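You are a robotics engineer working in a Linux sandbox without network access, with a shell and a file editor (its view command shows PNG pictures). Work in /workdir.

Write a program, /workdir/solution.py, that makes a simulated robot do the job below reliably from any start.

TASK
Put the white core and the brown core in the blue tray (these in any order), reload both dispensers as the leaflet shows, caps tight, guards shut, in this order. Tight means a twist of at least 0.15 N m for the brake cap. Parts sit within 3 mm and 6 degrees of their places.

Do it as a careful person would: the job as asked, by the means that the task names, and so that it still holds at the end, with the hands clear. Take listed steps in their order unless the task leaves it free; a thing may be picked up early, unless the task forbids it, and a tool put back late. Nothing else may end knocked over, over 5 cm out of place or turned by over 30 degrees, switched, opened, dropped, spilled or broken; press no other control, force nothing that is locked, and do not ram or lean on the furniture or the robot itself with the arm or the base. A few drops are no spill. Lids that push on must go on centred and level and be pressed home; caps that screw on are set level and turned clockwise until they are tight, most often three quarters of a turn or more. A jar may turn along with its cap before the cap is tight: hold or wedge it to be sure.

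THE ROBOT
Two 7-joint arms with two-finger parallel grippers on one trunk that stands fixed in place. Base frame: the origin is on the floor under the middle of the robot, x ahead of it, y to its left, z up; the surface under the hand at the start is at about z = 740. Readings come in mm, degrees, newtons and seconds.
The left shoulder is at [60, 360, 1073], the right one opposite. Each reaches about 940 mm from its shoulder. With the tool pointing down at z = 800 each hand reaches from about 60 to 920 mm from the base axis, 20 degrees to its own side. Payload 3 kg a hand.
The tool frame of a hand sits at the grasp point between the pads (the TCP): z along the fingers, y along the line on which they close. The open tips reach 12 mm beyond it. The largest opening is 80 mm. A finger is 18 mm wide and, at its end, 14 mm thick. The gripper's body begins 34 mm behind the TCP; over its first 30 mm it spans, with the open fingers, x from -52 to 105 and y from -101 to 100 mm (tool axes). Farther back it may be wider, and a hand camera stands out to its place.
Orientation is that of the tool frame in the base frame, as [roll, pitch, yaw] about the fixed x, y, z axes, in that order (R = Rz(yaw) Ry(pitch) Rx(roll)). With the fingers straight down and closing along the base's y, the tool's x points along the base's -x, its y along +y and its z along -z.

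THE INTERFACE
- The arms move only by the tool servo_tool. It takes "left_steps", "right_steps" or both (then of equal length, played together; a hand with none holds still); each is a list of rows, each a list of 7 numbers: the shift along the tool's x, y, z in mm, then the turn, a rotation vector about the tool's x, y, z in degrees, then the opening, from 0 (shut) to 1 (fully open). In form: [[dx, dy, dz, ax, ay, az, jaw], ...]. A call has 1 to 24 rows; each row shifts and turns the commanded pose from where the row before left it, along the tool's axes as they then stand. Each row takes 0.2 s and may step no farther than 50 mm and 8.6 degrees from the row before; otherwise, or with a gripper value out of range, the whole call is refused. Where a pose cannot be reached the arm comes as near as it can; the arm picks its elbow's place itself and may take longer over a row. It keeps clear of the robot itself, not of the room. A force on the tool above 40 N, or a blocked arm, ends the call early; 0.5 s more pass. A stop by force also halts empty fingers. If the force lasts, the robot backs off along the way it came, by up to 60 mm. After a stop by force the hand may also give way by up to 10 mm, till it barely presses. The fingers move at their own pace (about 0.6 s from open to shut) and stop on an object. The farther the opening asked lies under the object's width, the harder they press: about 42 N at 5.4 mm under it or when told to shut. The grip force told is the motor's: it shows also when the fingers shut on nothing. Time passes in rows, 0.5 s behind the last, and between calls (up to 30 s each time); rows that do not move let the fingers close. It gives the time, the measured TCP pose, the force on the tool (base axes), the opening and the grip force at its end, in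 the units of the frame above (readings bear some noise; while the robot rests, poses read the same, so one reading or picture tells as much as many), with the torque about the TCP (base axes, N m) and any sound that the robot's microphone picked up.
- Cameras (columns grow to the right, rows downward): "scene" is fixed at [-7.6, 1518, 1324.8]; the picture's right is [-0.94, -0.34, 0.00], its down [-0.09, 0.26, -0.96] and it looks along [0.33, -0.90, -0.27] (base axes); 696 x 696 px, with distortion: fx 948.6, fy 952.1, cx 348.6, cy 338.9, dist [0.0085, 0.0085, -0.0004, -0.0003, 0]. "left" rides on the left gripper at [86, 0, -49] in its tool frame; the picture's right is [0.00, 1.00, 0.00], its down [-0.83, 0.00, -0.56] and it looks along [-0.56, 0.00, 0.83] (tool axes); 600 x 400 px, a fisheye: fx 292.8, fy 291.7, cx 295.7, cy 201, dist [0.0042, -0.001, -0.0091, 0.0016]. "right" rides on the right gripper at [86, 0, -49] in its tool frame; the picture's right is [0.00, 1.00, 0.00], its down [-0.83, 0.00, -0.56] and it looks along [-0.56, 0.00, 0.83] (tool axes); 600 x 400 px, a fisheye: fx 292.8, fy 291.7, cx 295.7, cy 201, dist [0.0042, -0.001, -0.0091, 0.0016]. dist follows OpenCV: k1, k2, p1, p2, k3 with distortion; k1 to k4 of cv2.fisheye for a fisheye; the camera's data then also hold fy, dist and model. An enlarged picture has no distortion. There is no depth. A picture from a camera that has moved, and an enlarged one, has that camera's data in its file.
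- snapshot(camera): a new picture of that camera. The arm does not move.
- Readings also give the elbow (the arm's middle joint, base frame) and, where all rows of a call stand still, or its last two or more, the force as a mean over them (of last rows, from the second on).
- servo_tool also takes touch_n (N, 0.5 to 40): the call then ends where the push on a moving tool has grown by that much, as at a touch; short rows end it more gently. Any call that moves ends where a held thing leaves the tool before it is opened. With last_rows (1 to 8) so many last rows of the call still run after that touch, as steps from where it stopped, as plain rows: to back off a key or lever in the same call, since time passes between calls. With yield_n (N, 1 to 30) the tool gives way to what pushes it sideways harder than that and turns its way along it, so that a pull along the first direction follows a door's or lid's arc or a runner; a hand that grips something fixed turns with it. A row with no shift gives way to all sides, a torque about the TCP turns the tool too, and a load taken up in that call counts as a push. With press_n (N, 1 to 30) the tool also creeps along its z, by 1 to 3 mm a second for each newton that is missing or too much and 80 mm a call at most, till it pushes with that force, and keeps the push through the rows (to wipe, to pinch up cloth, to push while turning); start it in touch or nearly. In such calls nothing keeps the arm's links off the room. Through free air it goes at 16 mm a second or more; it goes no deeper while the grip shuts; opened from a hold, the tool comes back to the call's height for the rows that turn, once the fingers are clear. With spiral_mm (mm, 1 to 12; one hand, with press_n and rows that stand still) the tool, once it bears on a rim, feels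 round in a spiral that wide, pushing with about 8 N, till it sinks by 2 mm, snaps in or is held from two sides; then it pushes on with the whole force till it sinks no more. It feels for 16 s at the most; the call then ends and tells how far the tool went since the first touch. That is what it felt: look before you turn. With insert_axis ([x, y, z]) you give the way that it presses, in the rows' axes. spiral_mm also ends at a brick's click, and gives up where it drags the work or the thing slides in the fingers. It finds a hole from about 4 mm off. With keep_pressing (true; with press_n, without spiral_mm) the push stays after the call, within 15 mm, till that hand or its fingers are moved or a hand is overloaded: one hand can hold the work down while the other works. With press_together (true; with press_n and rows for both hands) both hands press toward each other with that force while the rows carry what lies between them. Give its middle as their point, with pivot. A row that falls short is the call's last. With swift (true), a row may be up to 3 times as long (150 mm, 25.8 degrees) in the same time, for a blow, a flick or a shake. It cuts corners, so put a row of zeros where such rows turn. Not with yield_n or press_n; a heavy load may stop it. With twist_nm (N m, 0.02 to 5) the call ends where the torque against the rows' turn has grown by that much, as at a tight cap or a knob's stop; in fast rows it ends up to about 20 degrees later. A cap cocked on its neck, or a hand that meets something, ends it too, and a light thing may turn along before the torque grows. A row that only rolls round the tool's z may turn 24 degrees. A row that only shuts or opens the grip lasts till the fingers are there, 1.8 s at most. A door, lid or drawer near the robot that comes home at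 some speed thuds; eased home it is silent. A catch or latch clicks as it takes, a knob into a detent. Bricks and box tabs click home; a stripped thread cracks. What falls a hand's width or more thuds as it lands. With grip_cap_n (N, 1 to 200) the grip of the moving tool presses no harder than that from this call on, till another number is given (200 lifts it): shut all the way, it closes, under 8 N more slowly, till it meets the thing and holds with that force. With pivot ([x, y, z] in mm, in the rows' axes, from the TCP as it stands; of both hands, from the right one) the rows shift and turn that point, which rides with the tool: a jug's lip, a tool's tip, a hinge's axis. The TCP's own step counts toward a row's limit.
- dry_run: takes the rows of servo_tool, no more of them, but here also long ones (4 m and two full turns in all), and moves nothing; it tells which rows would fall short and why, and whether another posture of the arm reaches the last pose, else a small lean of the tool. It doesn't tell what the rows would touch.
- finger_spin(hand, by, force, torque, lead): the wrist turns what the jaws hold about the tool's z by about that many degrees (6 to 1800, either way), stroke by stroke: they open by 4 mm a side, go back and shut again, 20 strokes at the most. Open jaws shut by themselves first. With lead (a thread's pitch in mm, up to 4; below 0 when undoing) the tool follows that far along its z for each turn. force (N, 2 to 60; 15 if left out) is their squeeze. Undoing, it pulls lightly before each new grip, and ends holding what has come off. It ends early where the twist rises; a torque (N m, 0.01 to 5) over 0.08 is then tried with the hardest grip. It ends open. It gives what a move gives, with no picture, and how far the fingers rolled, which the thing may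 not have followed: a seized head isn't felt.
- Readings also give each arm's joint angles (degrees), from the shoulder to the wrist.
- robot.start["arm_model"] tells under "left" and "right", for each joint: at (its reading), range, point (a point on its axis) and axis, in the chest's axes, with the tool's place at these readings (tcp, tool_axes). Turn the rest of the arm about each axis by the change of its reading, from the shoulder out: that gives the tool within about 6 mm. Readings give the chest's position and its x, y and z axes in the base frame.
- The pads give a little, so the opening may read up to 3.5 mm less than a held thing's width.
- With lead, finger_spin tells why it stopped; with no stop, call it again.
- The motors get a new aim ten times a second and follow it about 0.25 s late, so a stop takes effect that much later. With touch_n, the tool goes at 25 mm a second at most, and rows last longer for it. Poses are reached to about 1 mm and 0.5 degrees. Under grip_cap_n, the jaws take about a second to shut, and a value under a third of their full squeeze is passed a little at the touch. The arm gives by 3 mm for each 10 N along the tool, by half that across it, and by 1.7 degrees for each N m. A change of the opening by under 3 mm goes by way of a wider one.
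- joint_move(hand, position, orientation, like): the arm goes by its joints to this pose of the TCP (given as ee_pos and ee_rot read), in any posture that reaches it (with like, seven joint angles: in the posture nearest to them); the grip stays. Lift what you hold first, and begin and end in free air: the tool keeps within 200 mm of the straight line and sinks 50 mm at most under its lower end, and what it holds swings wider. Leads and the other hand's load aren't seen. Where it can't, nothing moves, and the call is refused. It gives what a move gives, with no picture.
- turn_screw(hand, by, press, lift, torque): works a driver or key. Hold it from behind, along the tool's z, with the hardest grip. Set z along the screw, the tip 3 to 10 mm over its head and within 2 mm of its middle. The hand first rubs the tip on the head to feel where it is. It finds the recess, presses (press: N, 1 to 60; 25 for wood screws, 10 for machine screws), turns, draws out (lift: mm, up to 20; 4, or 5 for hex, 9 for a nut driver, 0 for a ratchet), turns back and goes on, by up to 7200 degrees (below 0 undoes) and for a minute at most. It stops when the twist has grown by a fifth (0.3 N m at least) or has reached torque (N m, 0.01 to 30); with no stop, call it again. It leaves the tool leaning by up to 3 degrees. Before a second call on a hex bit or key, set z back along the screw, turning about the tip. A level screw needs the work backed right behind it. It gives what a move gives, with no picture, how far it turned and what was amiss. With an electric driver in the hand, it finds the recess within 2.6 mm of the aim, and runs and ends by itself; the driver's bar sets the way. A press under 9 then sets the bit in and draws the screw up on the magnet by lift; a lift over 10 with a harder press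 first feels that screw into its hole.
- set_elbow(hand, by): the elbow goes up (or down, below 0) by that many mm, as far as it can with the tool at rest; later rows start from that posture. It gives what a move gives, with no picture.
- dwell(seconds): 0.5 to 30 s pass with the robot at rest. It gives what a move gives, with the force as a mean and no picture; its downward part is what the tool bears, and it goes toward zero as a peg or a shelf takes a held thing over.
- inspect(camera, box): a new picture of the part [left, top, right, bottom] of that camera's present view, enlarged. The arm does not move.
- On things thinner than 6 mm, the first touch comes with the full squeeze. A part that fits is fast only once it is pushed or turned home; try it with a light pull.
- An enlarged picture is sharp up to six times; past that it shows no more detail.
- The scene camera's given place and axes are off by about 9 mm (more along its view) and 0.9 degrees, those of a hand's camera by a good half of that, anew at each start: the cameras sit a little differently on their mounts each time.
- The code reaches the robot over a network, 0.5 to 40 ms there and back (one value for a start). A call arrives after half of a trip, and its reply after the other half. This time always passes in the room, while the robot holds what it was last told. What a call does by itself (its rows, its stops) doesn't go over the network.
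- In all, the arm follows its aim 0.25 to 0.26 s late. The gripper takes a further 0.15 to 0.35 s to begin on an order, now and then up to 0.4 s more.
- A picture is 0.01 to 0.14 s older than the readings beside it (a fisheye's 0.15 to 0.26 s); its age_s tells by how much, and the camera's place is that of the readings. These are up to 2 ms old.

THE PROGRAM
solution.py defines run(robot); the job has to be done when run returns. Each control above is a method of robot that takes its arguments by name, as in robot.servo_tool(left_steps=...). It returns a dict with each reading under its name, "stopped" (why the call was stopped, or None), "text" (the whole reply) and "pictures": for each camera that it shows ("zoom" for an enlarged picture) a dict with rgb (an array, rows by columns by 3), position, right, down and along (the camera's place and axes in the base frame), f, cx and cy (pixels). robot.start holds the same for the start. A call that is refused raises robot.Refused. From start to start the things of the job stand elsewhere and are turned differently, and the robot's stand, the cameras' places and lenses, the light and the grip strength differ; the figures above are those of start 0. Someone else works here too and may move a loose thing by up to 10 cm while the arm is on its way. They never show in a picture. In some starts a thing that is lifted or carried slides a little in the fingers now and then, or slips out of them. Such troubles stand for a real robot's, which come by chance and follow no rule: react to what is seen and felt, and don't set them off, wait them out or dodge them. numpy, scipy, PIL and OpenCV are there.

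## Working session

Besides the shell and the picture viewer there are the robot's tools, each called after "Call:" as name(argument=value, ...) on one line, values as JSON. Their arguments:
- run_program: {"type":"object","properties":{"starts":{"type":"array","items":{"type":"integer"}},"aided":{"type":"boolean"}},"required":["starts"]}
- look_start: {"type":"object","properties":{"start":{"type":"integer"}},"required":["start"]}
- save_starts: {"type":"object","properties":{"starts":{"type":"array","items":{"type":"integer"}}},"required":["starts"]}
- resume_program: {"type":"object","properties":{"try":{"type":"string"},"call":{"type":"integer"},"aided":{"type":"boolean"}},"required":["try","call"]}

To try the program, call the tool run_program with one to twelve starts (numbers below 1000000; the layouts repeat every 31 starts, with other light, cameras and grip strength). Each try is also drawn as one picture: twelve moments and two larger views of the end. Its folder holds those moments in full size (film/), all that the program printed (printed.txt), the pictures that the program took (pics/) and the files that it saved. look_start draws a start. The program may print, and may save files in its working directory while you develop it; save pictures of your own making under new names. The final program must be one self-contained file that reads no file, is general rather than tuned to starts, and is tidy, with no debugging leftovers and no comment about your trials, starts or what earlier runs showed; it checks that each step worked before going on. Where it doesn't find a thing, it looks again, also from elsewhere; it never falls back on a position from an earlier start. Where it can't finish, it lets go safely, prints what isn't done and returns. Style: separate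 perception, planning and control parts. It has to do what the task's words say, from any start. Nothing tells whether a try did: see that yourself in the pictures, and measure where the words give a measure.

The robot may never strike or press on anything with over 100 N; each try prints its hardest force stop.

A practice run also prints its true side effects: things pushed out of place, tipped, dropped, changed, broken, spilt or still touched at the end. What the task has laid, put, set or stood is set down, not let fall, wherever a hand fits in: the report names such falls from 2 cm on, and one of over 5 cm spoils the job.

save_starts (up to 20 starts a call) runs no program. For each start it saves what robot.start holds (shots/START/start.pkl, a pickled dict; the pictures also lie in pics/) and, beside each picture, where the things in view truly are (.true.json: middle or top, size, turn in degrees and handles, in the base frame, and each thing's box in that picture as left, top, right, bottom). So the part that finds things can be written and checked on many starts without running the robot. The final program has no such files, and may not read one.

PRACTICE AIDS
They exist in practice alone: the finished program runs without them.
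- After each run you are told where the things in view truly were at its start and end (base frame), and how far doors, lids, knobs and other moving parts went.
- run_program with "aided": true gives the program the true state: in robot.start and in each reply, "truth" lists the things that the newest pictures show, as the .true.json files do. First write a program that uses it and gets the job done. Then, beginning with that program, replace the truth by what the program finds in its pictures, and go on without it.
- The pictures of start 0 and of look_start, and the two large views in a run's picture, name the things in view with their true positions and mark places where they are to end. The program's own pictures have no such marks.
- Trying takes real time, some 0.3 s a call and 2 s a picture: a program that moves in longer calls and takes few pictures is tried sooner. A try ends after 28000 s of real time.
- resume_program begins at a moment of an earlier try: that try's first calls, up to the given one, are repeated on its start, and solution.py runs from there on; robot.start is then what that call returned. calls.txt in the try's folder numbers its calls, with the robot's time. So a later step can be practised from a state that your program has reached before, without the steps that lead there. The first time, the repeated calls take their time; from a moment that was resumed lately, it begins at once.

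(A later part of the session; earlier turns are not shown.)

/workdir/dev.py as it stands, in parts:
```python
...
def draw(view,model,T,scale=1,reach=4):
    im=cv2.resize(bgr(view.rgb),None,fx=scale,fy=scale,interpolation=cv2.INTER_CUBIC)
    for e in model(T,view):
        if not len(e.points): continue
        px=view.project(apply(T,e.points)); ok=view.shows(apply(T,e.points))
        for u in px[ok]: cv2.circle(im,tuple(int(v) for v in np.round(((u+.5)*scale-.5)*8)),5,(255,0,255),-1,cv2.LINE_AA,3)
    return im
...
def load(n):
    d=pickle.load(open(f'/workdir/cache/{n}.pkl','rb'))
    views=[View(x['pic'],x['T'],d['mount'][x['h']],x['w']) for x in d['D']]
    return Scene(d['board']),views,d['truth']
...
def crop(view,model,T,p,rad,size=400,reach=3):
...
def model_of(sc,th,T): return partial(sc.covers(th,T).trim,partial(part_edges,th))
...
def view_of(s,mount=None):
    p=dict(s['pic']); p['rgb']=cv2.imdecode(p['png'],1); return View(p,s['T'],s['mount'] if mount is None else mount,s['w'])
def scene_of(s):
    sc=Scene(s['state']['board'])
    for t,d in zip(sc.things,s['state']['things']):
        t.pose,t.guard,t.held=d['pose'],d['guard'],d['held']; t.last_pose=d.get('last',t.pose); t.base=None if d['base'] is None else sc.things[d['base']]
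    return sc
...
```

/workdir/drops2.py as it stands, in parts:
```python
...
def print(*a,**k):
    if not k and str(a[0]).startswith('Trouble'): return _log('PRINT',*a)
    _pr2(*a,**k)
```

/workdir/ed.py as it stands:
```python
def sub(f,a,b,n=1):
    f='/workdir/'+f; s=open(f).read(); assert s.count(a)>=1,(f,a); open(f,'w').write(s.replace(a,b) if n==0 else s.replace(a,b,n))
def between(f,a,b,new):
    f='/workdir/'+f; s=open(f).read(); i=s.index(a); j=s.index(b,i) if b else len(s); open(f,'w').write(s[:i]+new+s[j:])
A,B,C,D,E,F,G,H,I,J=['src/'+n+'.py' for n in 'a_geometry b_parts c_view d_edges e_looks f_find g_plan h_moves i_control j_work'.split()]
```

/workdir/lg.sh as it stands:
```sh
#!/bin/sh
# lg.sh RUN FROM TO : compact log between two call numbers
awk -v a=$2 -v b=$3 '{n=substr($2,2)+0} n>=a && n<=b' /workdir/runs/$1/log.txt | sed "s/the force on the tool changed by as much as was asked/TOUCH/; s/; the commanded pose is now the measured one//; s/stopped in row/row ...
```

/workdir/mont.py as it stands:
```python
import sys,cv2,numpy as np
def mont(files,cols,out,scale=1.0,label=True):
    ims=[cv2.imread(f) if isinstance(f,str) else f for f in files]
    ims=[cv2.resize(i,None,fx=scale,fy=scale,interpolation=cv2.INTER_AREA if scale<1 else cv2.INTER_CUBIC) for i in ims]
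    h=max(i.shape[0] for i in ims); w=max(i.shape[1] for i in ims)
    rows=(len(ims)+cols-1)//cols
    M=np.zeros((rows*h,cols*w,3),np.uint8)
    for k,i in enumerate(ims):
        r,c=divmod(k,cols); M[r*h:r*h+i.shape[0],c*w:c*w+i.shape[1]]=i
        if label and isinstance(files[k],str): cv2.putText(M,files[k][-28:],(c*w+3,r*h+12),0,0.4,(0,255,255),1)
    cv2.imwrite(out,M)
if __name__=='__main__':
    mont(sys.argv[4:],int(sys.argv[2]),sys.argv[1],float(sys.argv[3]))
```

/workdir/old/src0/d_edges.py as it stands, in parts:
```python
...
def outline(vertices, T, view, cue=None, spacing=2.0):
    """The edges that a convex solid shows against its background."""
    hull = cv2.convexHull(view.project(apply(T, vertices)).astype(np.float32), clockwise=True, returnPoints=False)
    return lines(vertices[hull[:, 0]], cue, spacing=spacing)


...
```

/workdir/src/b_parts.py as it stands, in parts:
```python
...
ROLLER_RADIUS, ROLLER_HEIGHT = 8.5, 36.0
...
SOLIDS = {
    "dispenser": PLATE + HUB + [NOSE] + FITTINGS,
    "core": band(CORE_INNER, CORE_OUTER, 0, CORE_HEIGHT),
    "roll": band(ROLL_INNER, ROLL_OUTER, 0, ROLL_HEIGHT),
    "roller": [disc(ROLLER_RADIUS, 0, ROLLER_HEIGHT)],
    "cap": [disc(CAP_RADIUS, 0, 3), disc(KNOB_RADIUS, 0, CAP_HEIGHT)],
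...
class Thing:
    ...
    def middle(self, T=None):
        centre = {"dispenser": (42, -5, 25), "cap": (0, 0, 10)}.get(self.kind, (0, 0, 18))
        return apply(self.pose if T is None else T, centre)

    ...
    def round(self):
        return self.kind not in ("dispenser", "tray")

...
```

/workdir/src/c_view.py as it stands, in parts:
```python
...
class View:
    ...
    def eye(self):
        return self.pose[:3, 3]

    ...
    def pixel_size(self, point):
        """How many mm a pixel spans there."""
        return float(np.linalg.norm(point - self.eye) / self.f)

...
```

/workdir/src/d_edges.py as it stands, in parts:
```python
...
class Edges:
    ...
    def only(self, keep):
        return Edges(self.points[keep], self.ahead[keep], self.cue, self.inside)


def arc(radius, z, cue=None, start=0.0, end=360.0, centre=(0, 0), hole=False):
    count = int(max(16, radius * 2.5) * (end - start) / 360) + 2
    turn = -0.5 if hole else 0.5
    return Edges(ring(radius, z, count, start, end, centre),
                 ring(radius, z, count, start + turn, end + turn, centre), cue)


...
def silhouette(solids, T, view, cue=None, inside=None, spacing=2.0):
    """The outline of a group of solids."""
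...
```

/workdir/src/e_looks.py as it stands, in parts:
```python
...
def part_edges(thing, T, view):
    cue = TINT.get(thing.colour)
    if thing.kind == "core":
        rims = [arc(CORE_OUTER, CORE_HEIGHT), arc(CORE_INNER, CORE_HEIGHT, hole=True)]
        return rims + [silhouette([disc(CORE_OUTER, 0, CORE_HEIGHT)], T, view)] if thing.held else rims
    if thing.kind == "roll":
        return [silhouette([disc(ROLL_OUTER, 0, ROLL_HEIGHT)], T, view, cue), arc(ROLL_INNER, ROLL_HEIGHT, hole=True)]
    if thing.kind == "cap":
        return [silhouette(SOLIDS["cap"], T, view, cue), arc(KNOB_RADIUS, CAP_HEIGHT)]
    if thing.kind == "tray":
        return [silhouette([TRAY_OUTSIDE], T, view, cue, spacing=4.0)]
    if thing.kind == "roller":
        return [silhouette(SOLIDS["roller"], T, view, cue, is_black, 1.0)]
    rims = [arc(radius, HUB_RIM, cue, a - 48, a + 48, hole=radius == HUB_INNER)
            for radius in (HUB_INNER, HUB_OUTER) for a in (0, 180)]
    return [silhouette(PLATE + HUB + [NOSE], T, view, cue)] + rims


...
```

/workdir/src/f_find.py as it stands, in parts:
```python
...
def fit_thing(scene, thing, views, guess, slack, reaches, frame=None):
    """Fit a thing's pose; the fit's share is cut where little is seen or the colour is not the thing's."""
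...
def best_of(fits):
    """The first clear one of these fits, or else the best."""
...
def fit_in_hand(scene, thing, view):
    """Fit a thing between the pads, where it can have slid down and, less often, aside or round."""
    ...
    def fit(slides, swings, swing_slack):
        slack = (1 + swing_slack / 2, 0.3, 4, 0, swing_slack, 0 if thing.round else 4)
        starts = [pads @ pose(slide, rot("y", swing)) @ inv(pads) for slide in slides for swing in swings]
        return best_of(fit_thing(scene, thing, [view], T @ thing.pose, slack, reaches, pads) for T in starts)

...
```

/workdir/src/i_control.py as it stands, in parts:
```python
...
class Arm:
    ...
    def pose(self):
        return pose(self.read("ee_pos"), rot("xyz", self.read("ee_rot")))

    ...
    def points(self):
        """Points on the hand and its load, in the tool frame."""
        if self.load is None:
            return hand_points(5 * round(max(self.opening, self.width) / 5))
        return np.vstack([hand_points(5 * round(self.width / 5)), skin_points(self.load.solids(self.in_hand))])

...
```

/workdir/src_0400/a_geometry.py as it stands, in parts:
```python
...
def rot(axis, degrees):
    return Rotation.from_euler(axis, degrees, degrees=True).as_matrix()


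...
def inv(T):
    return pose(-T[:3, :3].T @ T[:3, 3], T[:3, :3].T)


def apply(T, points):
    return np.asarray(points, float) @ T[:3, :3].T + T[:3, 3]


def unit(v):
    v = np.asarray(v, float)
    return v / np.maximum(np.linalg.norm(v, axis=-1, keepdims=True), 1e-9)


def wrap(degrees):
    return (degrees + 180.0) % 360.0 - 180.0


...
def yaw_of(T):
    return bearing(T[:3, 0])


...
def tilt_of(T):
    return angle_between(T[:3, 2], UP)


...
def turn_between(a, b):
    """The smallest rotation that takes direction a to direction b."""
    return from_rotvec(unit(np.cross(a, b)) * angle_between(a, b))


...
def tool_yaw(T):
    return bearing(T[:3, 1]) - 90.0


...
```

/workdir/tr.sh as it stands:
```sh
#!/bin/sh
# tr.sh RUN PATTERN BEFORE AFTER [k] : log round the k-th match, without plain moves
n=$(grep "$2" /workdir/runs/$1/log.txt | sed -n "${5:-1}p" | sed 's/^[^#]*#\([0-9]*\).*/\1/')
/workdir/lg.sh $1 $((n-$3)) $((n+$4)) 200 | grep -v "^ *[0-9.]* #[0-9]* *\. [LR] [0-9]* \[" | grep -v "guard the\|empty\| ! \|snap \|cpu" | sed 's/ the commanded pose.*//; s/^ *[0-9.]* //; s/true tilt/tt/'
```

View /workdir/v/a.png

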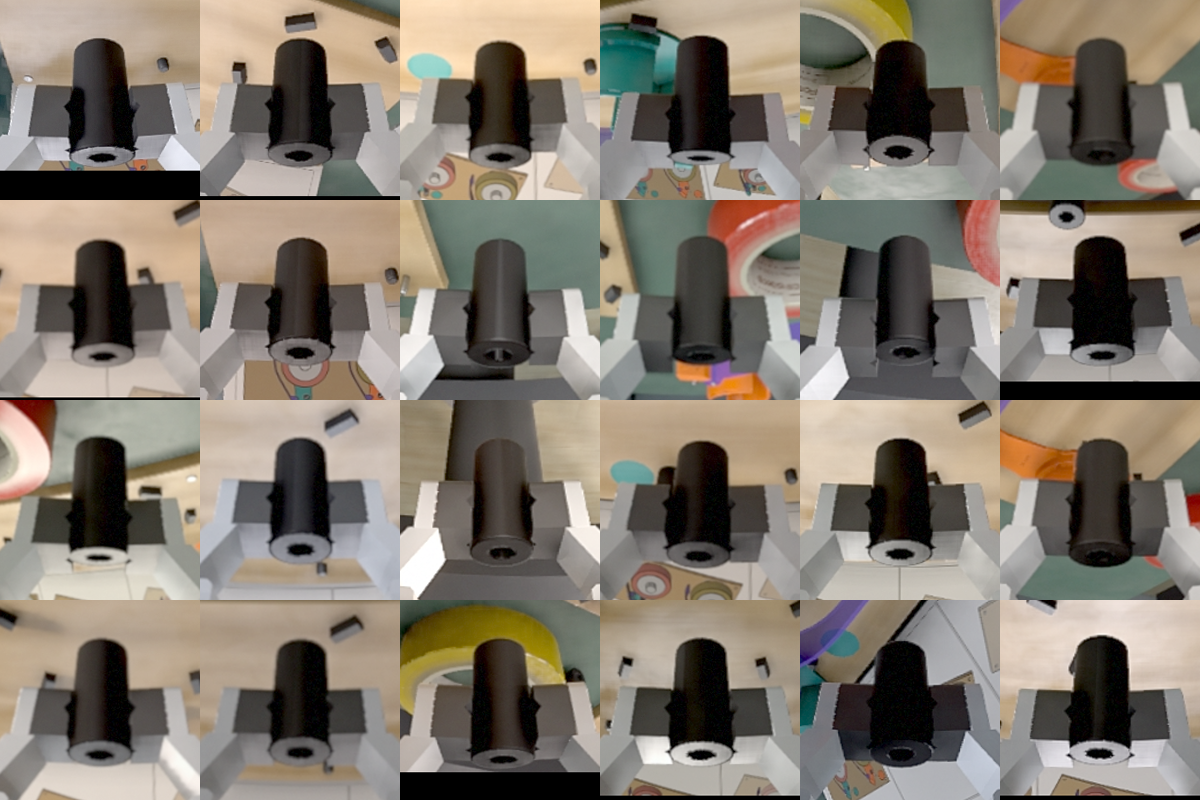

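```bash
cd /workdir && cat > t47.py <<'E'
from dev import *
import dev
C=pickle.load(open('cache/inhand.pk','rb'))
N={'dispenser':'{} hand dispenser','core':'{} core','roll':'{} refill roll','cap':'brake cap','roller':'pressure roller'}
def cases(kind):
    for c in C:
        s=c['s']; sc=scene_of(s); th=next(t for t in sc.things if t.held)
        if th.kind!=kind: continue
        L=[t for t in s['truth'] if t['name']==N[kind].format(th.colour)]
        if not L: continue
        t=min(L,key=lambda t:np.linalg.norm(t['centre']-th.middle()))
        if np.linalg.norm(t['centre']-th.middle())>40: continue
        yield c,sc,th,view_of(s),t
def err(th,T,t,v):
    p=apply(T,{'dispenser':(44.2,0,30),'cap':(0,0,11.5),'roll':(0,0,17.5)}.get(th.kind,(0,0,18)))
    return (p-t['centre'])@rot('z',tool_yaw(v.tool))
if __name__=='__main__':
  pe=dev.part_edges
  def lower(thing,T,view):
    e=pe(thing,T,view)
    return [x.only(x.points[:,2]<ROLLER_HEIGHT-3) for x in e]
  R=[]
  for c,sc,th,v,t in cases('roller'):
    dev.part_edges=pe; a=fit_in_hand(sc,th,v)
    dev.part_edges=lower; b=fit_in_hand(sc,th,v)
    R.append([err(th,T,t,v) for T in (th.pose,a.pose,b.pose)])
    if c['hand'] or c['k'] or np.abs(R[-1][2]).max()>1.5: print(c['run'],c['n'],'H'*c['hand'],c['k'],*R[-1],f'{a.share:.2f} {b.share:.2f} {b.count} tilt',t['tilt'],round(tilt_of(th.pose)),round(tilt_of(b.pose)))
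  R=np.array(R); print(np.median(R,0)); print(np.percentile(np.abs(R),90,0))
E
export OMP_NUM_THREADS=1 OPENBLAS_NUM_THREADS=1; python t47.py
```

```text
033_start1 34  0 [-0.31 -0.26  0.36] [-0.01 -0.32  0.49] [ 4.65  0.23 -3.09] 0.88 0.96 46 tilt 1 0 0
033_start1 37  0 [ 3.68 -0.23 -4.88] [ 2.91  0.08 -1.31] [ 3.65  0.15 -1.88] 0.85 1.00 43 tilt 1 0 0
033_start1 38  1 [ 2.78  0.61 -1.83] [ 2.5   0.46 -1.37] [ 3.45  0.56 -2.09] 0.84 1.00 43 tilt 1 0 0
033_start1 41  0 [ 3.95  0.36 -5.28] [ 3.72  0.62 -2.31] [ 4.13  0.63 -2.6 ] 0.93 1.00 39 tilt 1 0 0
033_start1 42  1 [ 3.48  0.74 -2.53] [ 3.13  0.77 -2.26] [ 3.62  0.8  -2.62] 0.91 1.00 39 tilt 1 0 0
033_start1 43  2 [ 3.25  0.47 -1.7 ] [ 2.22  0.47 -0.8 ] [ 3.53  0.6  -1.76] 0.96 1.00 39 tilt 1 0 0
033_start1 46  0 [ 3.12  0.01 -6.42] [ 2.6   0.36 -2.04] [ 2.91  0.38 -2.27] 0.98 0.97 39 tilt 1 0 0
033_start25 40  0 [ 0.87 -0.69  0.  ] [ 1.15 -0.47 -0.02] [ 6.36 -0.28 -4.52] 0.81 1.00 46 tilt 0 0 0
033_start25 43  0 [ 4.48 -0.56 -7.09] [ 1.17 -0.19 -0.76] [ 5.   -0.36 -4.1 ] 0.97 1.00 34 tilt 1 0 0
033_start4 42  0 [ 0.77 -0.    0.24] [ 1.3   0.16 -0.28] [ 1.53  0.16 -0.54] 1.00 1.00 36 tilt 1 0 0
033_start7 40  0 [ 0.31 -0.31  0.47] [ 1.31 -0.35  0.25] [ 2.13 -0.37 -0.45] 0.92 0.94 45 tilt 0 0 0
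034_start0 34 H 0 [ 1.06 -0.94  0.36] [ 2.67  0.2  -3.07] [ 1.44  0.21 -1.57] 0.86 1.00 50 tilt 2 0 0
034_start17 38  0 [ 0.89 -0.44 -0.32] [ 0.97 -0.35 -0.39] [ 1.81 -0.37 -0.71] 0.86 0.83 43 tilt 0 0 0
034_start17 41  0 [ 0.75 -0.04 -0.23] [0.92 0.6  0.03] [ 1.62  0.63 -0.54] 0.97 1.00 50 tilt 1 0 0
034_start2 38  0 [ 1.07  0.87 -0.79] [ 1.64  0.12 -0.8 ] [ 1.61  0.12 -0.78] 0.93 0.97 74 tilt 1 1 1
034_start3 32  0 [1.13 0.14 1.58] [ 1.15  0.16 -0.5 ] [ 1.84  0.16 -1.09] 0.95 1.00 70 tilt 1 0 0
034_start30 31 H 0 [0.23 0.42 0.51] [ 1.88  0.4  -0.93] [ 1.06  0.4  -0.03] 1.00 0.97 33 tilt 179 0 0
034_start30 37  0 [ 0.77 -0.28  0.2 ] [ 1.84 -0.24 -0.3 ] [ 1.89 -0.23 -0.34] 0.99 1.00 69 tilt 1 0 0
034_start5 28  0 [ 1.13 -0.02 -0.13] [ 3.64 -0.48 -2.88] [ 1.9  -0.36 -0.99] 0.88 1.00 32 tilt 0 0 0
037_start12 48  0 [ 0.08 -0.26  0.42] [ 3.79  0.05 -2.61] [ 5.87  0.05 -3.81] 0.93 1.00 50 tilt 0 0 0
037_start12 49  1 [ 2.75  0.44 -3.65] [ 2.58  0.53 -3.23] [ 3.27  0.5  -3.9 ] 0.92 0.94 46 tilt 4 0 0
037_start15 55  0 [0.7  0.22 0.38] [ 1.6   0.45 -0.36] [ 1.58  0.43 -0.34] 1.00 1.00 34 tilt 1 1 1
038_start0 63 H 0 [ 0.88 -0.09  1.55] [ 1.05  0.32 -0.81] [ 1.27  0.32 -1.08] 0.94 0.92 46 tilt 180 0 0
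038_start1 56  0 [ 0.21  0.61 -0.44] [ 4.81  0.51 -3.54] [ 2.54  0.32 -1.69] 0.88 0.93 40 tilt 1 0 0
038_start10 56 H 0 [ 0.51  0.13 -1.01] [ 0.75  0.49 -0.14] [ 0.95  0.44 -0.35] 1.00 1.00 32 tilt 179 0 0
038_start26 42 H 0 [ 1.14 -0.77 -0.69] [ 0.98 -0.17 -0.91] [ 0.79 -0.18 -0.68] 0.98 0.98 41 tilt 0 1 1
038_start26 48  0 [ 1.12 -0.1  -0.11] [ 0.98  0.12 -0.32] [ 1.93  0.14 -1.03] 1.00 1.00 72 tilt 1 0 0
038_start7 58  0 [-0.03  0.66 -0.16] [ 0.52  0.68 -0.39] [ 1.74  0.72 -1.41] 0.92 0.98 47 tilt 0 0 0
038_start9 32 H 0 [ 0.45  0.22 -0.06] [ 1.41  0.14 -0.61] [ 0.91  0.13 -0.01] 0.83 1.00 34 tilt 0 0 0
[[ 0.21  0.12 -0.11]
 [ 0.76  0.17 -0.33]
 [ 0.87  0.17 -0.43]]
[[1.13 0.65 1.58]
 [2.66 0.62 2.23]
 [2.09 0.6  1.54]]
```

```bash
cd /workdir && cat > t48.py <<'E'
from t47 import *
pe=dev.part_edges
def lower(thing,T,view):
    return [x.only(x.points[:,2]<ROLLER_HEIGHT-3) for x in pe(thing,T,view)]
def face(thing,T,view):
    rim=arc(ROLLER_RADIUS,ROLLER_HEIGHT,paleness); eye=apply(inv(T),view.eye)
    return lower(thing,T,view)+[rim.only(unit(rim.points[:,:2])@unit(eye[:2])>0.3),arc(3.4,ROLLER_HEIGHT,paleness,hole=True)]
def fit(sc,th,v,model,sx,mms,start=None):
    dev.part_edges=model
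    reaches=[round(mm/v.pixel_size(v.tool[:3,3]))+2 for mm in mms]
    tool,axis=v.tool,th.pose[:3,2]
    pads=pose(tool[:3,3],turn_between(tool[:3,2],axis*np.sign(axis@tool[:3,2]))@tool[:3,:3])
    return best_of(fit_thing(sc,th,[v],pads@pose((0,0,z))@inv(pads)@(th.pose if start is None else start),(sx,0.3,4,0,0,0),reaches,pads) for z in (0,6,12))
R=[];ims=[]
for c,sc,th,v,t in cases('roller'):
    if np.abs(err(th,th.pose,t,v)[0])>2: continue
    a=fit(sc,th,v,lower,0,(4,2.5,1.2,.6,.4)); b=fit(sc,th,v,face,0.5,(.3,.1),a.pose); d=fit(sc,th,v,face,0,(4,2.5,1.2,.6,.4))
    R.append([err(th,T,t,v) for T in (th.pose,a.pose,b.pose,d.pose)])
    if np.abs(R[-1][1:]).max()>1.5: print(c['run'],c['n'],'H'*c['hand'],c['k'],*R[-1],f'{a.share:.2f} {b.share:.2f} {d.share:.2f} {b.count} tilt',t['tilt'])
    if len(ims)<12 and len(R)%8==0: ims.append(crop(v,partial(face,th),b.pose,th.middle(),30,300))
    R[-1].append([a.share,b.share,d.share])
R=np.array(R); print(np.median(R,0)); print(np.percentile(np.abs(R),90,0)); print(np.percentile(R[:,-1],[0,5,10,25],0))
cv2.imwrite('v/a.png',np.vstack([np.hstack(ims[i:i+4]) for i in range(0,len(ims)-3,4)]))
E
export OMP_NUM_THREADS=1 OPENBLAS_NUM_THREADS=1; python t48.py
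```

```text
033_start20 34  0 [-0.66  0.3   0.32] [-0.66  0.26  1.82] [0.3  0.24 0.75] [-0.66  0.27  1.25] 1.00 0.97 0.97 56 tilt 0
037_start12 39  0 [-1.68 -0.17  3.13] [-1.68  0.48  1.38] [-1.47  0.57  1.24] [-1.68  0.44  1.41] 1.00 0.85 0.85 62 tilt 5
038_start9 43  0 [-0.06 -0.04 -0.22] [-0.06 -0.13  1.62] [ 0.44 -0.12  1.  ] [-0.06 -0.13  1.48] 0.90 0.69 0.66 45 tilt 1
[[ 0.12  0.1  -0.07]
 [ 0.12  0.15  0.27]
 [ 0.34  0.16  0.25]
 [ 0.12  0.15  0.24]
 [ 1.    0.89  0.89]]
[[0.94 0.65 0.89]
 [0.93 0.56 1.04]
 [0.78 0.59 0.86]
 [0.93 0.56 0.95]
 [1.   1.   1.  ]]
[[0.64 0.53 0.5 ]
 [0.75 0.62 0.61]
 [0.83 0.67 0.66]
 [0.92 0.73 0.72]]
```

```bash
cd /workdir && cat > e53.py <<'E'
from ed import *
sub(E,'''        return [silhouette(SOLIDS["roller"], T, view, cue, is_black, 1.0)]
''','''        outline = silhouette(SOLIDS["roller"], T, view, cue, is_black, 1.0)
        # Seen from near by, the upper end is often lighter than the side and would be taken for the background.
        return [outline.only(outline.points[:, 2] < ROLLER_HEIGHT - 3) if thing.held else outline]
''')
sub(F,'''        slack = (1 + swing_slack / 2, 0.3, 4, 0, swing_slack, 0 if thing.round else 4)
''','''        aside = 0 if thing.kind == "roller" else 1 + swing_slack / 2  # a roller is too small to tell its distance
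        slack = (aside, 0.3, 4, 0, swing_slack, 0 if thing.round else 4)
''')
E
python e53.py; cat > t49.py <<'E'
from t47 import *
for kind in sys.argv[1:]:
    R=[]
    for c,sc,th,v,t in cases(kind):
        a=fit_in_hand(sc,th,v)
        if a.pose is None: continue
        R.append([err(th,T,t,v) for T in (th.pose,a.pose)])
        if np.abs(R[-1][1][:2]).max()>1.8 or a.share<.6: print(kind,c['run'],c['n'],'H'*c['hand'],c['k'],*R[-1],f'{a.share:.2f} {a.count} tilt',t['tilt'],round(tilt_of(th.pose)),round(tilt_of(a.pose)))
    R=np.array(R); print(kind,len(R),np.median(R,0).ravel(),np.percentile(np.abs(R),90,0).ravel())
E
export OMP_NUM_THREADS=1 OPENBLAS_NUM_THREADS=1; (python t49.py roller core > o1.txt &  python t49.py roll cap dispenser > o2.txt; wait); cat o1.txt o2.txt
```

```text
roller 033_start1 37  0 [ 3.68 -0.23 -4.88] [ 3.67  0.15 -1.9 ] 1.00 43 tilt 1 0 0
roller 033_start1 38  1 [ 2.78  0.61 -1.83] [ 2.78  0.52 -1.6 ] 1.00 43 tilt 1 0 0
roller 033_start1 41  0 [ 3.95  0.36 -5.28] [ 3.96  0.62 -2.48] 1.00 39 tilt 1 0 0
roller 033_start1 42  1 [ 3.48  0.74 -2.53] [ 3.48  0.79 -2.52] 1.00 39 tilt 1 0 0
roller 033_start1 43  2 [ 3.25  0.47 -1.7 ] [ 3.25  0.58 -1.56] 1.00 39 tilt 1 0 0
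roller 033_start1 46  0 [ 3.12  0.01 -6.42] [ 3.13  0.39 -2.43] 1.00 40 tilt 1 0 0
roller 033_start25 40  0 [ 0.87 -0.69  0.  ] [ 6.86 -0.3  -4.95] 1.00 46 tilt 0 0 0
roller 033_start25 43  0 [ 4.48 -0.56 -7.09] [ 4.48 -0.36 -3.68] 1.00 34 tilt 1 0 0
roller 033_start7 40  0 [ 0.31 -0.31  0.47] [ 6.34 -0.41 -3.68] 1.00 50 tilt 0 0 0
roller 033_start7 43  0 [ 0.66 -0.03 -0.62] [ 2.06 -0.04 -2.39] 0.82 33 tilt 1 1 7
roller 037_start12 48  0 [ 0.08 -0.26  0.42] [ 6.1   0.06 -3.99] 1.00 50 tilt 0 0 0
roller 037_start12 49  1 [ 2.75  0.44 -3.65] [ 2.75  0.52 -3.43] 0.96 47 tilt 4 0 0
roller 038_start1 56  0 [ 0.21  0.61 -0.44] [ 6.19  0.54 -4.41] 0.98 44 tilt 1 0 0
roller 038_start10 49  0 [-0.49 -0.02 -0.56] [ 5.51  0.36 -4.09] 1.00 48 tilt 0 0 0
roller 038_start22 60  0 [-1.29 -0.42 -0.61] [ 4.71  0.35 -2.91] 0.93 66 tilt 2 0 0
roller 038_start7 58  0 [-0.03  0.66 -0.16] [ 5.99  0.63 -4.71] 1.00 50 tilt 0 0 0
roller 038_start9 46  0 [ 0.43  0.16 -0.93] [ 6.42  0.5  -5.15] 0.94 32 tilt 1 0 0
roller 123 [ 0.21  0.12 -0.11  0.27  0.17  0.13] [1.13 0.65 1.58 3.22 0.58 2.42]
core 033_start1 19  0 [-2.06  0.66  0.04] [-0.33  0.3   0.11] 0.56 149 tilt 0 0 0
core 037_start11 19  0 [-1.35 -0.46  0.5 ] [-0.41  0.04  0.03] 0.60 161 tilt 1 0 0
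core 037_start13 19  0 [-0.81  0.63 -0.09] [-0.7   0.34 -0.51] 0.58 151 tilt 2 0 0
core 94 [-0.11 -0.21  0.21 -0.14  0.19  0.13] [1.78 0.92 0.78 0.62 0.59 0.67]
roll 033_start21 49  0 [-0.81 -0.25 -0.41] [  0.46  -1.03 -15.84] 0.21 54 tilt 0 0 0
roll 033_start9 49  0 [-1.47  0.06  0.2 ] [-0.27  0.36 -0.63] 0.59 137 tilt 1 0 0
roll 034_start3 44  0 [ 0.96 -1.   -0.12] [ 0.56 -1.08 -0.58] 0.05 218 tilt 0 1 1
roll 034_start5 46  0 [-0.82  0.96  0.98] [ 0.35  0.41 -0.26] 0.55 113 tilt 3 0 0
roll 037_start11 57  0 [-1.79  0.59  0.31] [-0.17  0.01  0.18] 0.20 180 tilt 0 0 0
roll 037_start12 61  0 [-1.14  0.23  0.49] [-0.15 -0.16 -0.02] 0.54 122 tilt 3 0 0
roll 038_start19 82  0 [-1.26 -0.72 -1.27] [ 0.14 -0.41 -0.79] 0.19 119 tilt 1 0 0
roll 038_start19 83  1 [-2.56 -0.68 -1.32] [-0.26 -0.09 -0.13] 0.59 130 tilt 1 0 0
roll 81 [-0.06  0.42 -0.07  0.19  0.27 -0.17] [1.97 1.11 0.98 0.63 0.91 0.67]
cap 033_start20 59  0 [-0.3   0.48  0.42] [0.13 0.41 0.36] 0.54 75 tilt 0 0 0
cap 034_start14 62  0 [0.28 0.07 0.12] [1.54 0.05 2.44] 0.51 64 tilt 0 0 0
cap 034_start30 46  0 [ 0.53 -0.1  -0.29] [0.21 0.3  0.11] 0.59 74 tilt 0 0 0
cap 038_start26 73  0 [-3.92 -0.2  -2.05] [-8.18 -0.46 -3.65] 0.16 35 tilt 59 0 0
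cap 038_start26 74  1 [-3.92 -0.04 -1.74] [-2.   -0.17 -8.52] 0.27 35 tilt 58 1 15
cap 038_start26 75  2 [-3.61 -0.24 -1.85] [-6.51 -0.25 -4.78] 0.13 27 tilt 59 0 0
cap 038_start26 92  0 [0.42 0.32 0.09] [-0.5   0.38  0.35] 0.59 75 tilt 0 0 0
cap 038_start9 106  0 [ 0.71 -0.52 -0.22] [ 2.07 -0.26 -0.08] 0.90 113 tilt 0 0 3
cap 67 [ 0.3  -0.1   0.09  0.15  0.1   0.27] [1.13 0.48 1.22 1.35 0.58 0.71]
dispenser 033_start7 34  0 [-0.03 -0.02 -0.37] [-0.96 -2.73 -0.22] 0.62 118 tilt 0 0 0
dispenser 033_start9 34  0 [ 0.29 -0.04 -0.14] [-0.66 -2.09  0.7 ] 0.64 125 tilt 0 0 0
dispenser 034_start2 32  0 [-1.2  -0.72 -0.89] [-1.69 -2.17  0.77] 0.63 123 tilt 0 0 0
dispenser 037_start15 35  0 [-0.83  0.68 -0.85] [-0.67  4.12 -0.3 ] 0.71 133 tilt 0 0 0
dispenser 038_start7 52  0 [-0.67  0.1  -0.55] [-1.19 -1.96  0.12] 0.59 114 tilt 0 0 0
dispenser 87 [ 1.03 -0.23 -0.54  0.85 -0.21  0.42] [1.72 0.94 1.47 1.34 0.81 1.11]
```

```bash
cd /workdir && cat > t50.py <<'E'
from t47 import *
want=[a.split(':') for a in sys.argv[1:]]; rows=[]
for c in C:
    if [c['run'],str(c['n'])] in want:
        s=c['s']; sc=scene_of(s); th=next(t for t in sc.things if t.held); v=view_of(s); f=fit_in_hand(sc,th,v)
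        rows.append(np.hstack([draw(v,model_of(sc,th,T),T) for T in (th.pose,f.pose)])); print(c['run'],f.share,yaw_of(f.pose)-yaw_of(th.pose))
cv2.imwrite('v/a.png',np.vstack(rows))
E
export OMP_NUM_THREADS=1 OPENBLAS_NUM_THREADS=1; python t50.py 037_start15:35 033_start7:34 038_start7:52
```

```text
033_start7 0.6178010471204188 -3.3873494297955267
037_start15 0.7074468085106383 4.333755269013785
038_start7 0.59375 -2.950087755036189
```

View /workdir/v/a.png

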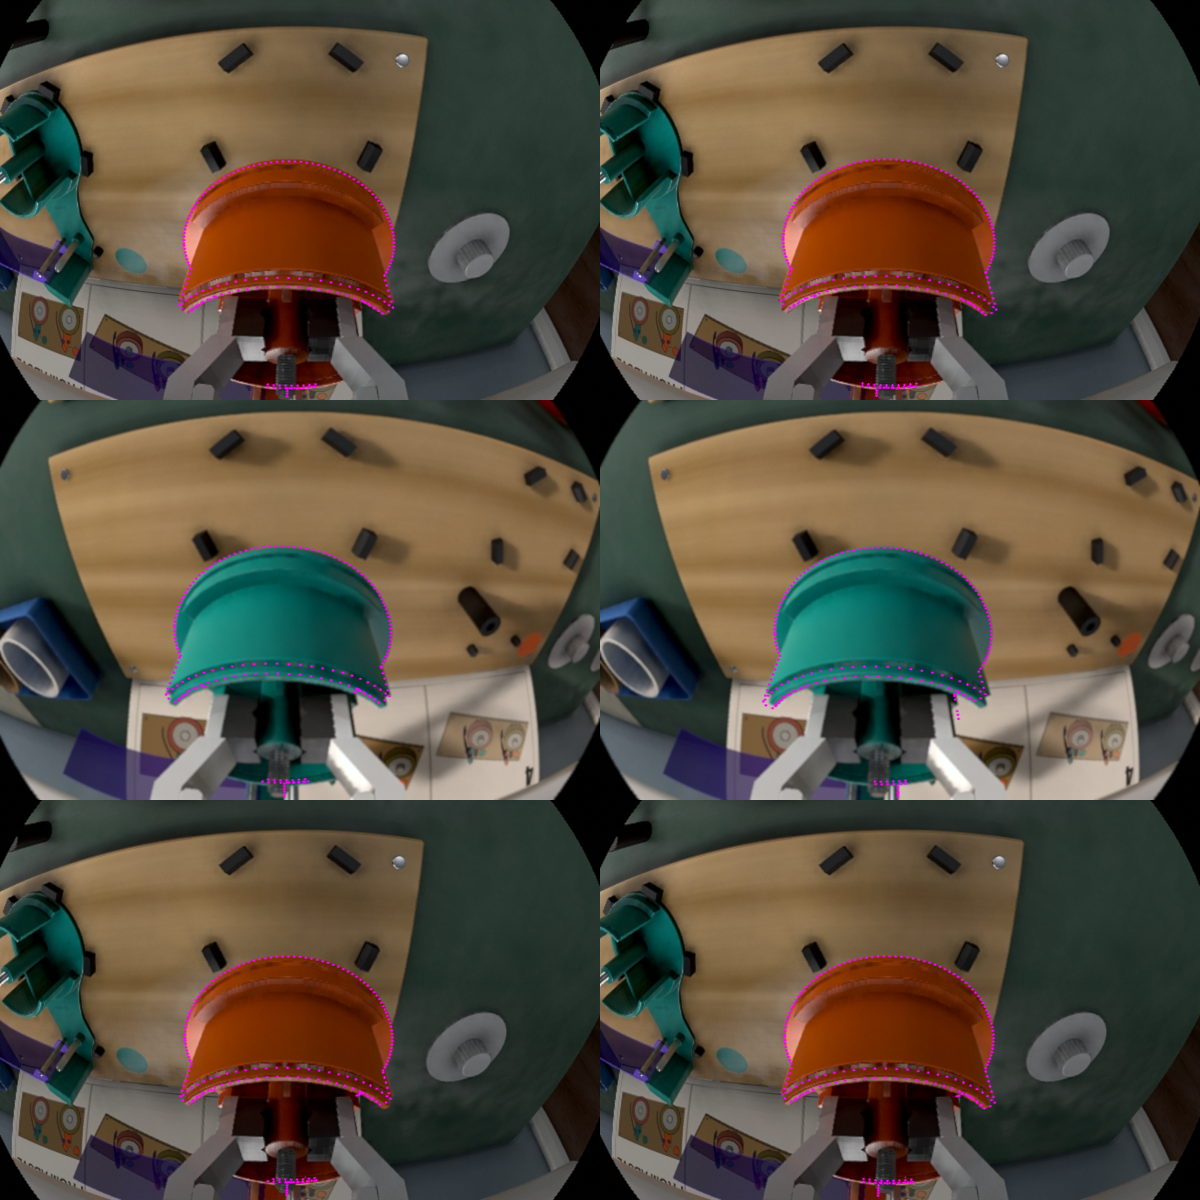

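```bash
cd /workdir && cat > t51.py <<'E'
from t47 import *
R=[]
for c,sc,th,v,t in cases('dispenser'):
    a=fit_in_hand(sc,th,v); behind=abs(wrap(yaw_of(th.pose)-tool_yaw(v.tool)))<90
    R.append((behind,wrap(yaw_of(th.pose)-t['yaw']-90),wrap(yaw_of(a.pose)-t['yaw']-90),t['tilt'],tilt_of(th.pose),tilt_of(a.pose)))
R=np.array(R)
for b in (0,1): print(b,(R[:,0]==b).sum(),np.percentile(np.abs(R[R[:,0]==b,1:]),[50,90,100],0))
print(R[np.abs(R[:,1])>1.5])
E
export OMP_NUM_THREADS=1 OPENBLAS_NUM_THREADS=1; python t51.py; ./tr.sh 038_start7 refused 12 2;  ./tr.sh 038_start9 make_room 40 12 | cut -c1-180
```

```text
0 70 [[0.3  0.34 0.   0.22 0.22]
 [1.11 0.8  1.   0.41 0.43]
 [1.9  1.19 4.   0.58 3.99]]
1 17 [[0.33 0.73 0.   0.27 0.27]
 [1.1  3.06 0.4  0.4  0.4 ]
 [1.1  4.33 5.   4.81 4.81]]
[[0.   1.9  0.52 0.   0.32 0.32]]
#143 see the teal dispenser: [ 613. -164.3 740.2] yaw 170.0 tilt 0.0 guard 66 | err [ 1.5 0.4 -6.8] tt 1 yaw err 1.0 
#143 > carry the teal dispenser its nest
#143 > pick the teal dispenser [cost 0.1 spare 67 in 1 open 24]
#148 see the teal dispenser: [ 613.6 -164.8 740.2] yaw 169.3 tilt 0.0 guard 66 | err [ 2.1 0.4 -6.8] tt 1 yaw err 0.3 moved [ 0.6 -0.5 0. ]
#150 . R 10 t4 [ 613.5 -164.3 779.1] [-179.9 -0.1 169.7] F [-0.4 0. 0.1] w 24.0 J [ 149 -52 -128] 
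#152 > set_down right its nest
#154 PRINT Trouble: the robot refused (row 1 steps farther than a row can; nothing moved)
#154 > put_aside right
#156 . R 24 t4 [ 532.1 -199.6 778.5] [-179.7 0. 0.3] F [ 0. 0.6 -0.8] w 13.4 J [ 120 -80 -104] row 17 TOUCH;
#396 . L 5 t4 [522.8 127.9 768.6] [-180. 0.2 24. ] F [ 0.2 0. -1.4] w 22.5 J [-5 33 28] row 4 TOUCH;
#396 = lower True
#401 see the yellow roll: [542.8 83.5 740.2] yaw 0.0 tilt 0.0 | err [-0.2 0.5 0.7] tt 0 moved [0.8 1.5 0. ]
#401 = set_down True
#401 > carry the black roller a free place
#401 > pick the black roller [cost 1.7 spare 37 in 2 open 27]
#404 see the black roller: NONE 
#404 PRINT Trouble: things are not where they were
#413 see the black roller: [ 768.6 -290.7 748.7] yaw 81.3 tilt 90.0 | err [ -9.6 -190.9 -32.3] tt 0 
#413 > carry the orange dispenser its nest
#413 > pick the orange dispenser [cost 0.3 spare 36 in 2 open 24]
#417 see the orange dispenser: [688.8 89.7 759. ] yaw 7.5 tilt 6.3 guard 87 | err [-1.4 0.1 -4.4] tt 6 yaw err -0.5 moved [-0.3 0.3 0. ]
#420 . L 14 t4 [690.3 93.6 798.5] [174.5 2.8 7.4] F [ 0. -0.1 -0.1] w 23.9 J [-11 54 39] 
#422 > set_down left its nest
#425 in hand share 0.71 n 170 moved [ 0.2 -0.1 0.7] the orange dispenser: [659.5 104. 821.9] yaw 0.7 tilt 0.4 guard 87 | err [-1.2 0.4 -4.3] tt 1 yaw err 0.7
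#427 . L 10 t4 [691.9 104.5 806.3] [179.9 0. -0.2] F [ 0.2 1.2 -1.3] w 13.5 J [-10 52 38] 
#427 > lower left [cost 0.3 [692.7 105.2 791.4] above 0] its nest
#430 . L 7 t4 [694.2 105.7 792.2] [179.9 -0.3 -0.2] F [ 0. -1.5 -1.1] w 13.5 J [-9 53 37] row 6 TOUCH;
#430 = lower True
#435 see the orange dispenser: [693.8 105.8 752.4] yaw 0.0 tilt 0.0 guard 87 | err [-1. -0.1 -4.6] tt 0 yaw err 0.0 moved [0.9 0.6 0. ]
#435 = set_down True
#435 PRINT Working on: a roller onto the orange dispenser
#435 > carry the black roller its place on the pin
#435 > make_room the black roller its place on the pin
#435 PRINT Trouble: no hand can get at it
#446 see the black roller: NONE 
```

```bash
cd /workdir && ./lg.sh 038_start7 122 185 210 | grep -v "snap\|empty\|guard the"; sed -n '150,156p' runs/038_start7/calls.txt | cut -c1-400
```

```text
 248.8 #122 . R 8 [ 603.7 -260.7 835.1] [179.9 -10.2 93.8] F [-0.9 -0.5 0.5] w 23.5 J [ 61 37 -53] 
 249.8 #124 see the teal dispenser: [ 602.1 -262. 740.2] yaw 93.5 tilt 0.0 guard 71 | err [ 0.4 -0.9 -4.8] true tilt 0 yaw err 0.5 moved [-0.7 0.2 0. ]
 250.8 #125 . R 2 [ 602.6 -261.8 831.7] [179.9 -10.2 93.9] F [-0.8 -0.2 -0.1] w 23.5 J [ 61 38 -53] 
 253.8 #126 . R 12 t4 [ 602.2 -261.4 780.8] [-180. -10.2 93.9] F [ 0.4 -1.2 0.6] w 23.5 J [ 56 44 -46] 
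 255.1 #127 . R 2 [ 602.2 -261.4 780.8] [-180. -10.2 93.9] F [-0.6 0. -0.8] w 13.7 J [ 56 44 -47] 
 256.8 #128 . R 6 [ 602.4 -262.1 826.3] [-180. -10.1 93.9] F [-0.2 0.1 -0.5] w 13.7 J [ 61 39 -52] 
 256.8 #128 > set_down right its nest
 256.8 #128 DROP the teal dispenser [ 612.4 -182.7 853.5]
 260.6 #129 . R 13 [ 616.4 -152.8 854. ] [ 180. -10. -177.3] F [-0.1 -0.3 0.5] w 18.4 J [ 58 38 -42] 
 261.7 #130 . R 3 [ 616.3 -152.7 854. ] [ 179.9 -9.9 -177.5] F [-0.1 -0.1 0.4] w 18.4 J [ 58 38 -42] 
 261.7 #130 ! set_down Dropped ethe teal dispenser
 261.7 #130 ! carry Dropped ethe teal dispenser
 261.7 #130 PRINT Trouble: ethe teal dispenser
 263.1 #131 . R 2 [ 616.8 -152.3 854.2] [ 179.9 -9.9 -177.5] F [-0.1 -0.3 0.3] w 23.8 J [ 58 38 -42] 
 266.1 #132 . R 8 [ 595.5 -163.2 982.6] [-179.8 -10.1 147.5] F [-0.4 0.5 -0.3] w 80.0 J [ 71 22 -57] 
 270.6 #135 . R 12 [ 380.3 -479.1 1029.8] [ 179.9 0. -179.7] F [-0.9 -0.5 0.3] w 80.0 J [ 37 -57 -53] 
 273.9 #136 . R 13 [ 585.5 -127.3 980.2] [ 179.9 -10.1 -112.6] F [-0.9 -0.9 -0.4] w 80.0 J [ 145 -33 -111] 
 278.7 #139 . R 13 [ 380.6 -480.3 1030.3] [ 179.8 -0.1 -179.8] F [-0.6 -0.2 -0.1] w 80.0 J [ 36 -55 -52] 
 284.2 #140 . R 24 [ 549.4 -143.1 983. ] [179.9 -10. -12.3] F [-0.8 0.1 -0.1] w 80.0 J [120 -46 -87] 
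 284.9 #141 . R 1 [ 549.3 -143.2 983.1] [-179.9 -10. -12.6] F [ 0.7 -0.9 0.2] w 80.0 J [120 -46 -87] 
 286.0 #143 see the teal dispenser: [ 613. -164.3 740.2] yaw 170.0 tilt 0.0 guard 66 | err [ 1.5 0.4 -6.8] true tilt 1 yaw err 1.0 
 286.0 #143 cpu 3.1
 286.0 #143 > carry the teal dispenser its nest
 286.0 #143 > pick the teal dispenser [cost 0.1 spare 67 in 1 open 24]
 295.7 #144 . R 24 [ 380.8 -480.3 1031.4] [-179.9 0. 180. ] F [ 0.3 0.2 -0.6] w 24.0 J [ 35 -55 -51] 
 296.4 #145 . R 1 [ 380.8 -480.5 1031.4] [-179.9 0. -179.8] F [ 0. 0.1 -0.1] w 24.0 J [ 35 -55 -51] 
 300.5 #146 . R 15 [ 612.9 -163.3 824.9] [-179.9 0. 170.2] F [ 0.2 0.4 -0.5] w 24.0 J [ 149 -44 -128] 
 301.5 #148 see the teal dispenser: [ 613.6 -164.8 740.2] yaw 169.3 tilt 0.0 guard 66 | err [ 2.1 0.4 -6.8] true tilt 1 yaw err 0.3 moved [ 0.6 -0.5 0. ]
 302.7 #149 . R 2 [ 614.1 -164.4 821.3] [-179.9 -0.1 169.7] F [0.1 0.4 0.7] w 24.0 J [ 149 -45 -128] 
 305.2 #150 . R 10 t4 [ 613.5 -164.3 779.1] [-179.9 -0.1 169.7] F [-0.4 0. 0.1] w 24.0 J [ 149 -52 -128] 
 306.6 #151 . R 2 [ 613.5 -164.2 779.2] [-180. -0.1 169.7] F [-0.7 1. 0.7] w 13.4 J [ 149 -52 -128] 
 308.3 #152 . R 6 [ 612.4 -165. 825.4] [-179.9 0. 169.6] F [ 0.3 0.2 -1.1] w 13.4 J [ 145 -48 -123] 
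 308.3 #152 > set_down right its nest
 313.9 #153 . R 24 [655.6 27.1 860. ] [179.8 -0.1 -30.8] F [ 1. -0.2 -1. ] w 13.4 J [163 -92 -88] 
 313.9 #154 . R 2 [655.6 27.1 860. ] [179.8 -0.1 -30.8] F [ 1. -0.2 -1. ] w 13.4 J [163 -92 -88] 
 313.9 #154 ! set_down Trouble the robot refused (row 1 steps farther than a row can; nothing moved)
 313.9 #154 ! carry Trouble the robot refused (row 1 steps farther than a row can; nothing moved)
 313.9 #154 PRINT Trouble: the robot refused (row 1 steps farther than a row can; nothing moved)
 313.9 #154 > put_aside right
 318.3 #155 . R 15 [ 532.2 -200.6 851.4] [-179.7 -0.1 0.3] F [-0.4 -1.1 -1.7] w 13.4 J [117 -81 -94] 
 322.2 #156 . R 24 t4 [ 532.1 -199.6 778.5] [-179.7 0. 0.3] F [ 0. 0.6 -0.8] w 13.4 J [ 120 -80 -104] row 17 TOUCH; the commanded pose now lies on the row's line, as far along as the tool got 
 323.6 #157 . R 2 [ 532.1 -199.7 778.5] [-179.7 -0.1 0.3] F [-1.4 0.6 1. ] w 23.9 J [ 120 -80 -104] 
 329.3 #158 . R 24 [ 388.3 -470.1 1021.4] [ 179.3 0.2 -171.8] F [-0.4 -0.8 0. ] w 79.5 J [ 50 -70 -61] 
 330.3 #159 . R 2 [ 381.4 -482.7 1028.8] [ 179.7 -0.1 -179.9] F [ 0.1 -1.2 0.6] w 79.5 J [ 47 -69 -59] 
 332.6 #160 . R joint 0 {'position': [381.4, -482.7, 1028.8], 'orientation': [179.7, -0.1, -179.9], 'like': [20.0, 7.1, 5.6, 117.6, -0.8, 55.4, 26.0]} [ 381.1 -482.4 1028.5] [ 179.7 -0.1 -180. ] F [ 0.6 0.2 -0.
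 335.6 #161 . R 11 [ 593.4 -217.7 982.7] [-179.9 -9.9 142.2] F [-0.2 -0.5 -0.4] w 79.5 J [3 9 9] 
 340.9 #164 . R 16 [ 585.7 -180.6 983.6] [ 179.9 -10.1 -118. ] F [-0.1 -0.3 -0.3] w 79.5 J [ 3 11 17] 
 346.1 #167 . R 16 [ 549.7 -195.1 983.5] [179.7 -10.1 -17.9] F [-0.4 1.3 0.4] w 79.5 J [ 0 -1 19] 
 347.1 #169 see the teal dispenser: [ 533.1 -199.4 740.2] yaw 0.9 tilt 0.0 guard 57 | err [-0.7 0.3 -4.8] true tilt 0 yaw err -0.1 
 347.1 #169 cpu 3.2
 347.1 #169 > carry the teal dispenser its nest
 347.1 #169 > pick the teal dispenser [cost 0.6 spare 25 in 1 open 24]
 354.1 #170 . R 9 [ 533.7 -199.3 823.9] [179.8 0. 1.2] F [ 0.3 -0.1 -0.5] w 24.0 J [ 0 19 17] 
 355.1 #172 see the teal dispenser: [ 532.6 -199.6 740.2] yaw 0.8 tilt 0.0 guard 57 | err [-1.2 0. -4.8] true tilt 0 yaw err -0.2 moved [-0.5 -0.2 0. ]
 356.2 #173 . R 2 [ 532.8 -200.3 820.6] [179.8 0. 1.2] F [-0.3 -0.2 0.3] w 24.0 J [ 0 20 17] 
 358.8 #174 . R 10 t4 [ 532. -198.8 780.9] [179.8 0. 1.2] F [0.3 0.3 0.7] w 24.0 J [ 1 26 14] 
 360.1 #175 . R 2 [ 531.9 -198.9 781. ] [179.8 0. 1.2] F [-0.5 -0.1 -0.4] w 13.2 J [ 1 26 14] 
 361.8 #176 . R 6 [ 532.6 -198.6 825.6] [179.8 0.1 1.2] F [-0.7 0.8 -0.5] w 13.2 J [-1 19 18] 
 361.8 #176 > set_down right its nest
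 366.0 #177 . R 14 [659.9 65.3 863.7] [-179.9 -0.1 0.5] F [-0.6 -0.7 -0.3] w 13.2 J [20 49 20] 
 367.0 #179 in hand share 0.70 n 154 moved [ 0.1 -0.2 0.6] the teal dispenser: [660.8 65.2 823.6] yaw -0.1 tilt 0.1 guard 57 | err [-1.1 0. -4.3] true tilt 0 yaw err -0.1
 372.1 #180 . R 5 [690.4 65. 851.8] [180. 0.2 1. ] F [-0.2 0.1 -1.4] w 13.2 J [21 55 19] 
 374.7 #181 . R 10 t4 [691. 65.6 809.2] [180. 0.2 1. ] F [0. 0.1 0.1] w 13.2 J [21 60 19] 
 374.7 #181 > lower right [cost 0.1 [692.3 65.3 792.7] above 0] its nest
 375.6 #182 . R 2 [691.1 65.7 806.5] [-179.9 0.2 1. ] F [-0.7 -0.3 -1.5] w 13.2 J [21 60 19] 
 376.5 #183 . R 2 [691.6 64.9 806.3] [-179.9 0.2 1. ] F [-0.2 0.4 -0.9] w 13.2 J [21 60 19] 
 378.2 #184 . R 7 t4 [692.9 65.5 793.1] [-179.9 -0.1 0.9] F [ 0.9 0.5 -0.4] w 13.2 J [21 62 18] row 6 TOUCH; the commanded pose now lies on the row's line, as far along as the tool got 
 378.2 #184 = lower True
 379.9 #185 . R 2 [691.6 65.5 792.8] [-179.9 -0.1 0.9] F [ 0. -0.2 0. ] w 23.7 J [21 61 18] 
150 305.2 s servo_tool
151 306.6 s servo_tool
152 308.3 s servo_tool
153 313.9 s servo_tool
154 318.3 s servo_tool
155 322.2 s servo_tool
156 323.6 s servo_tool
```

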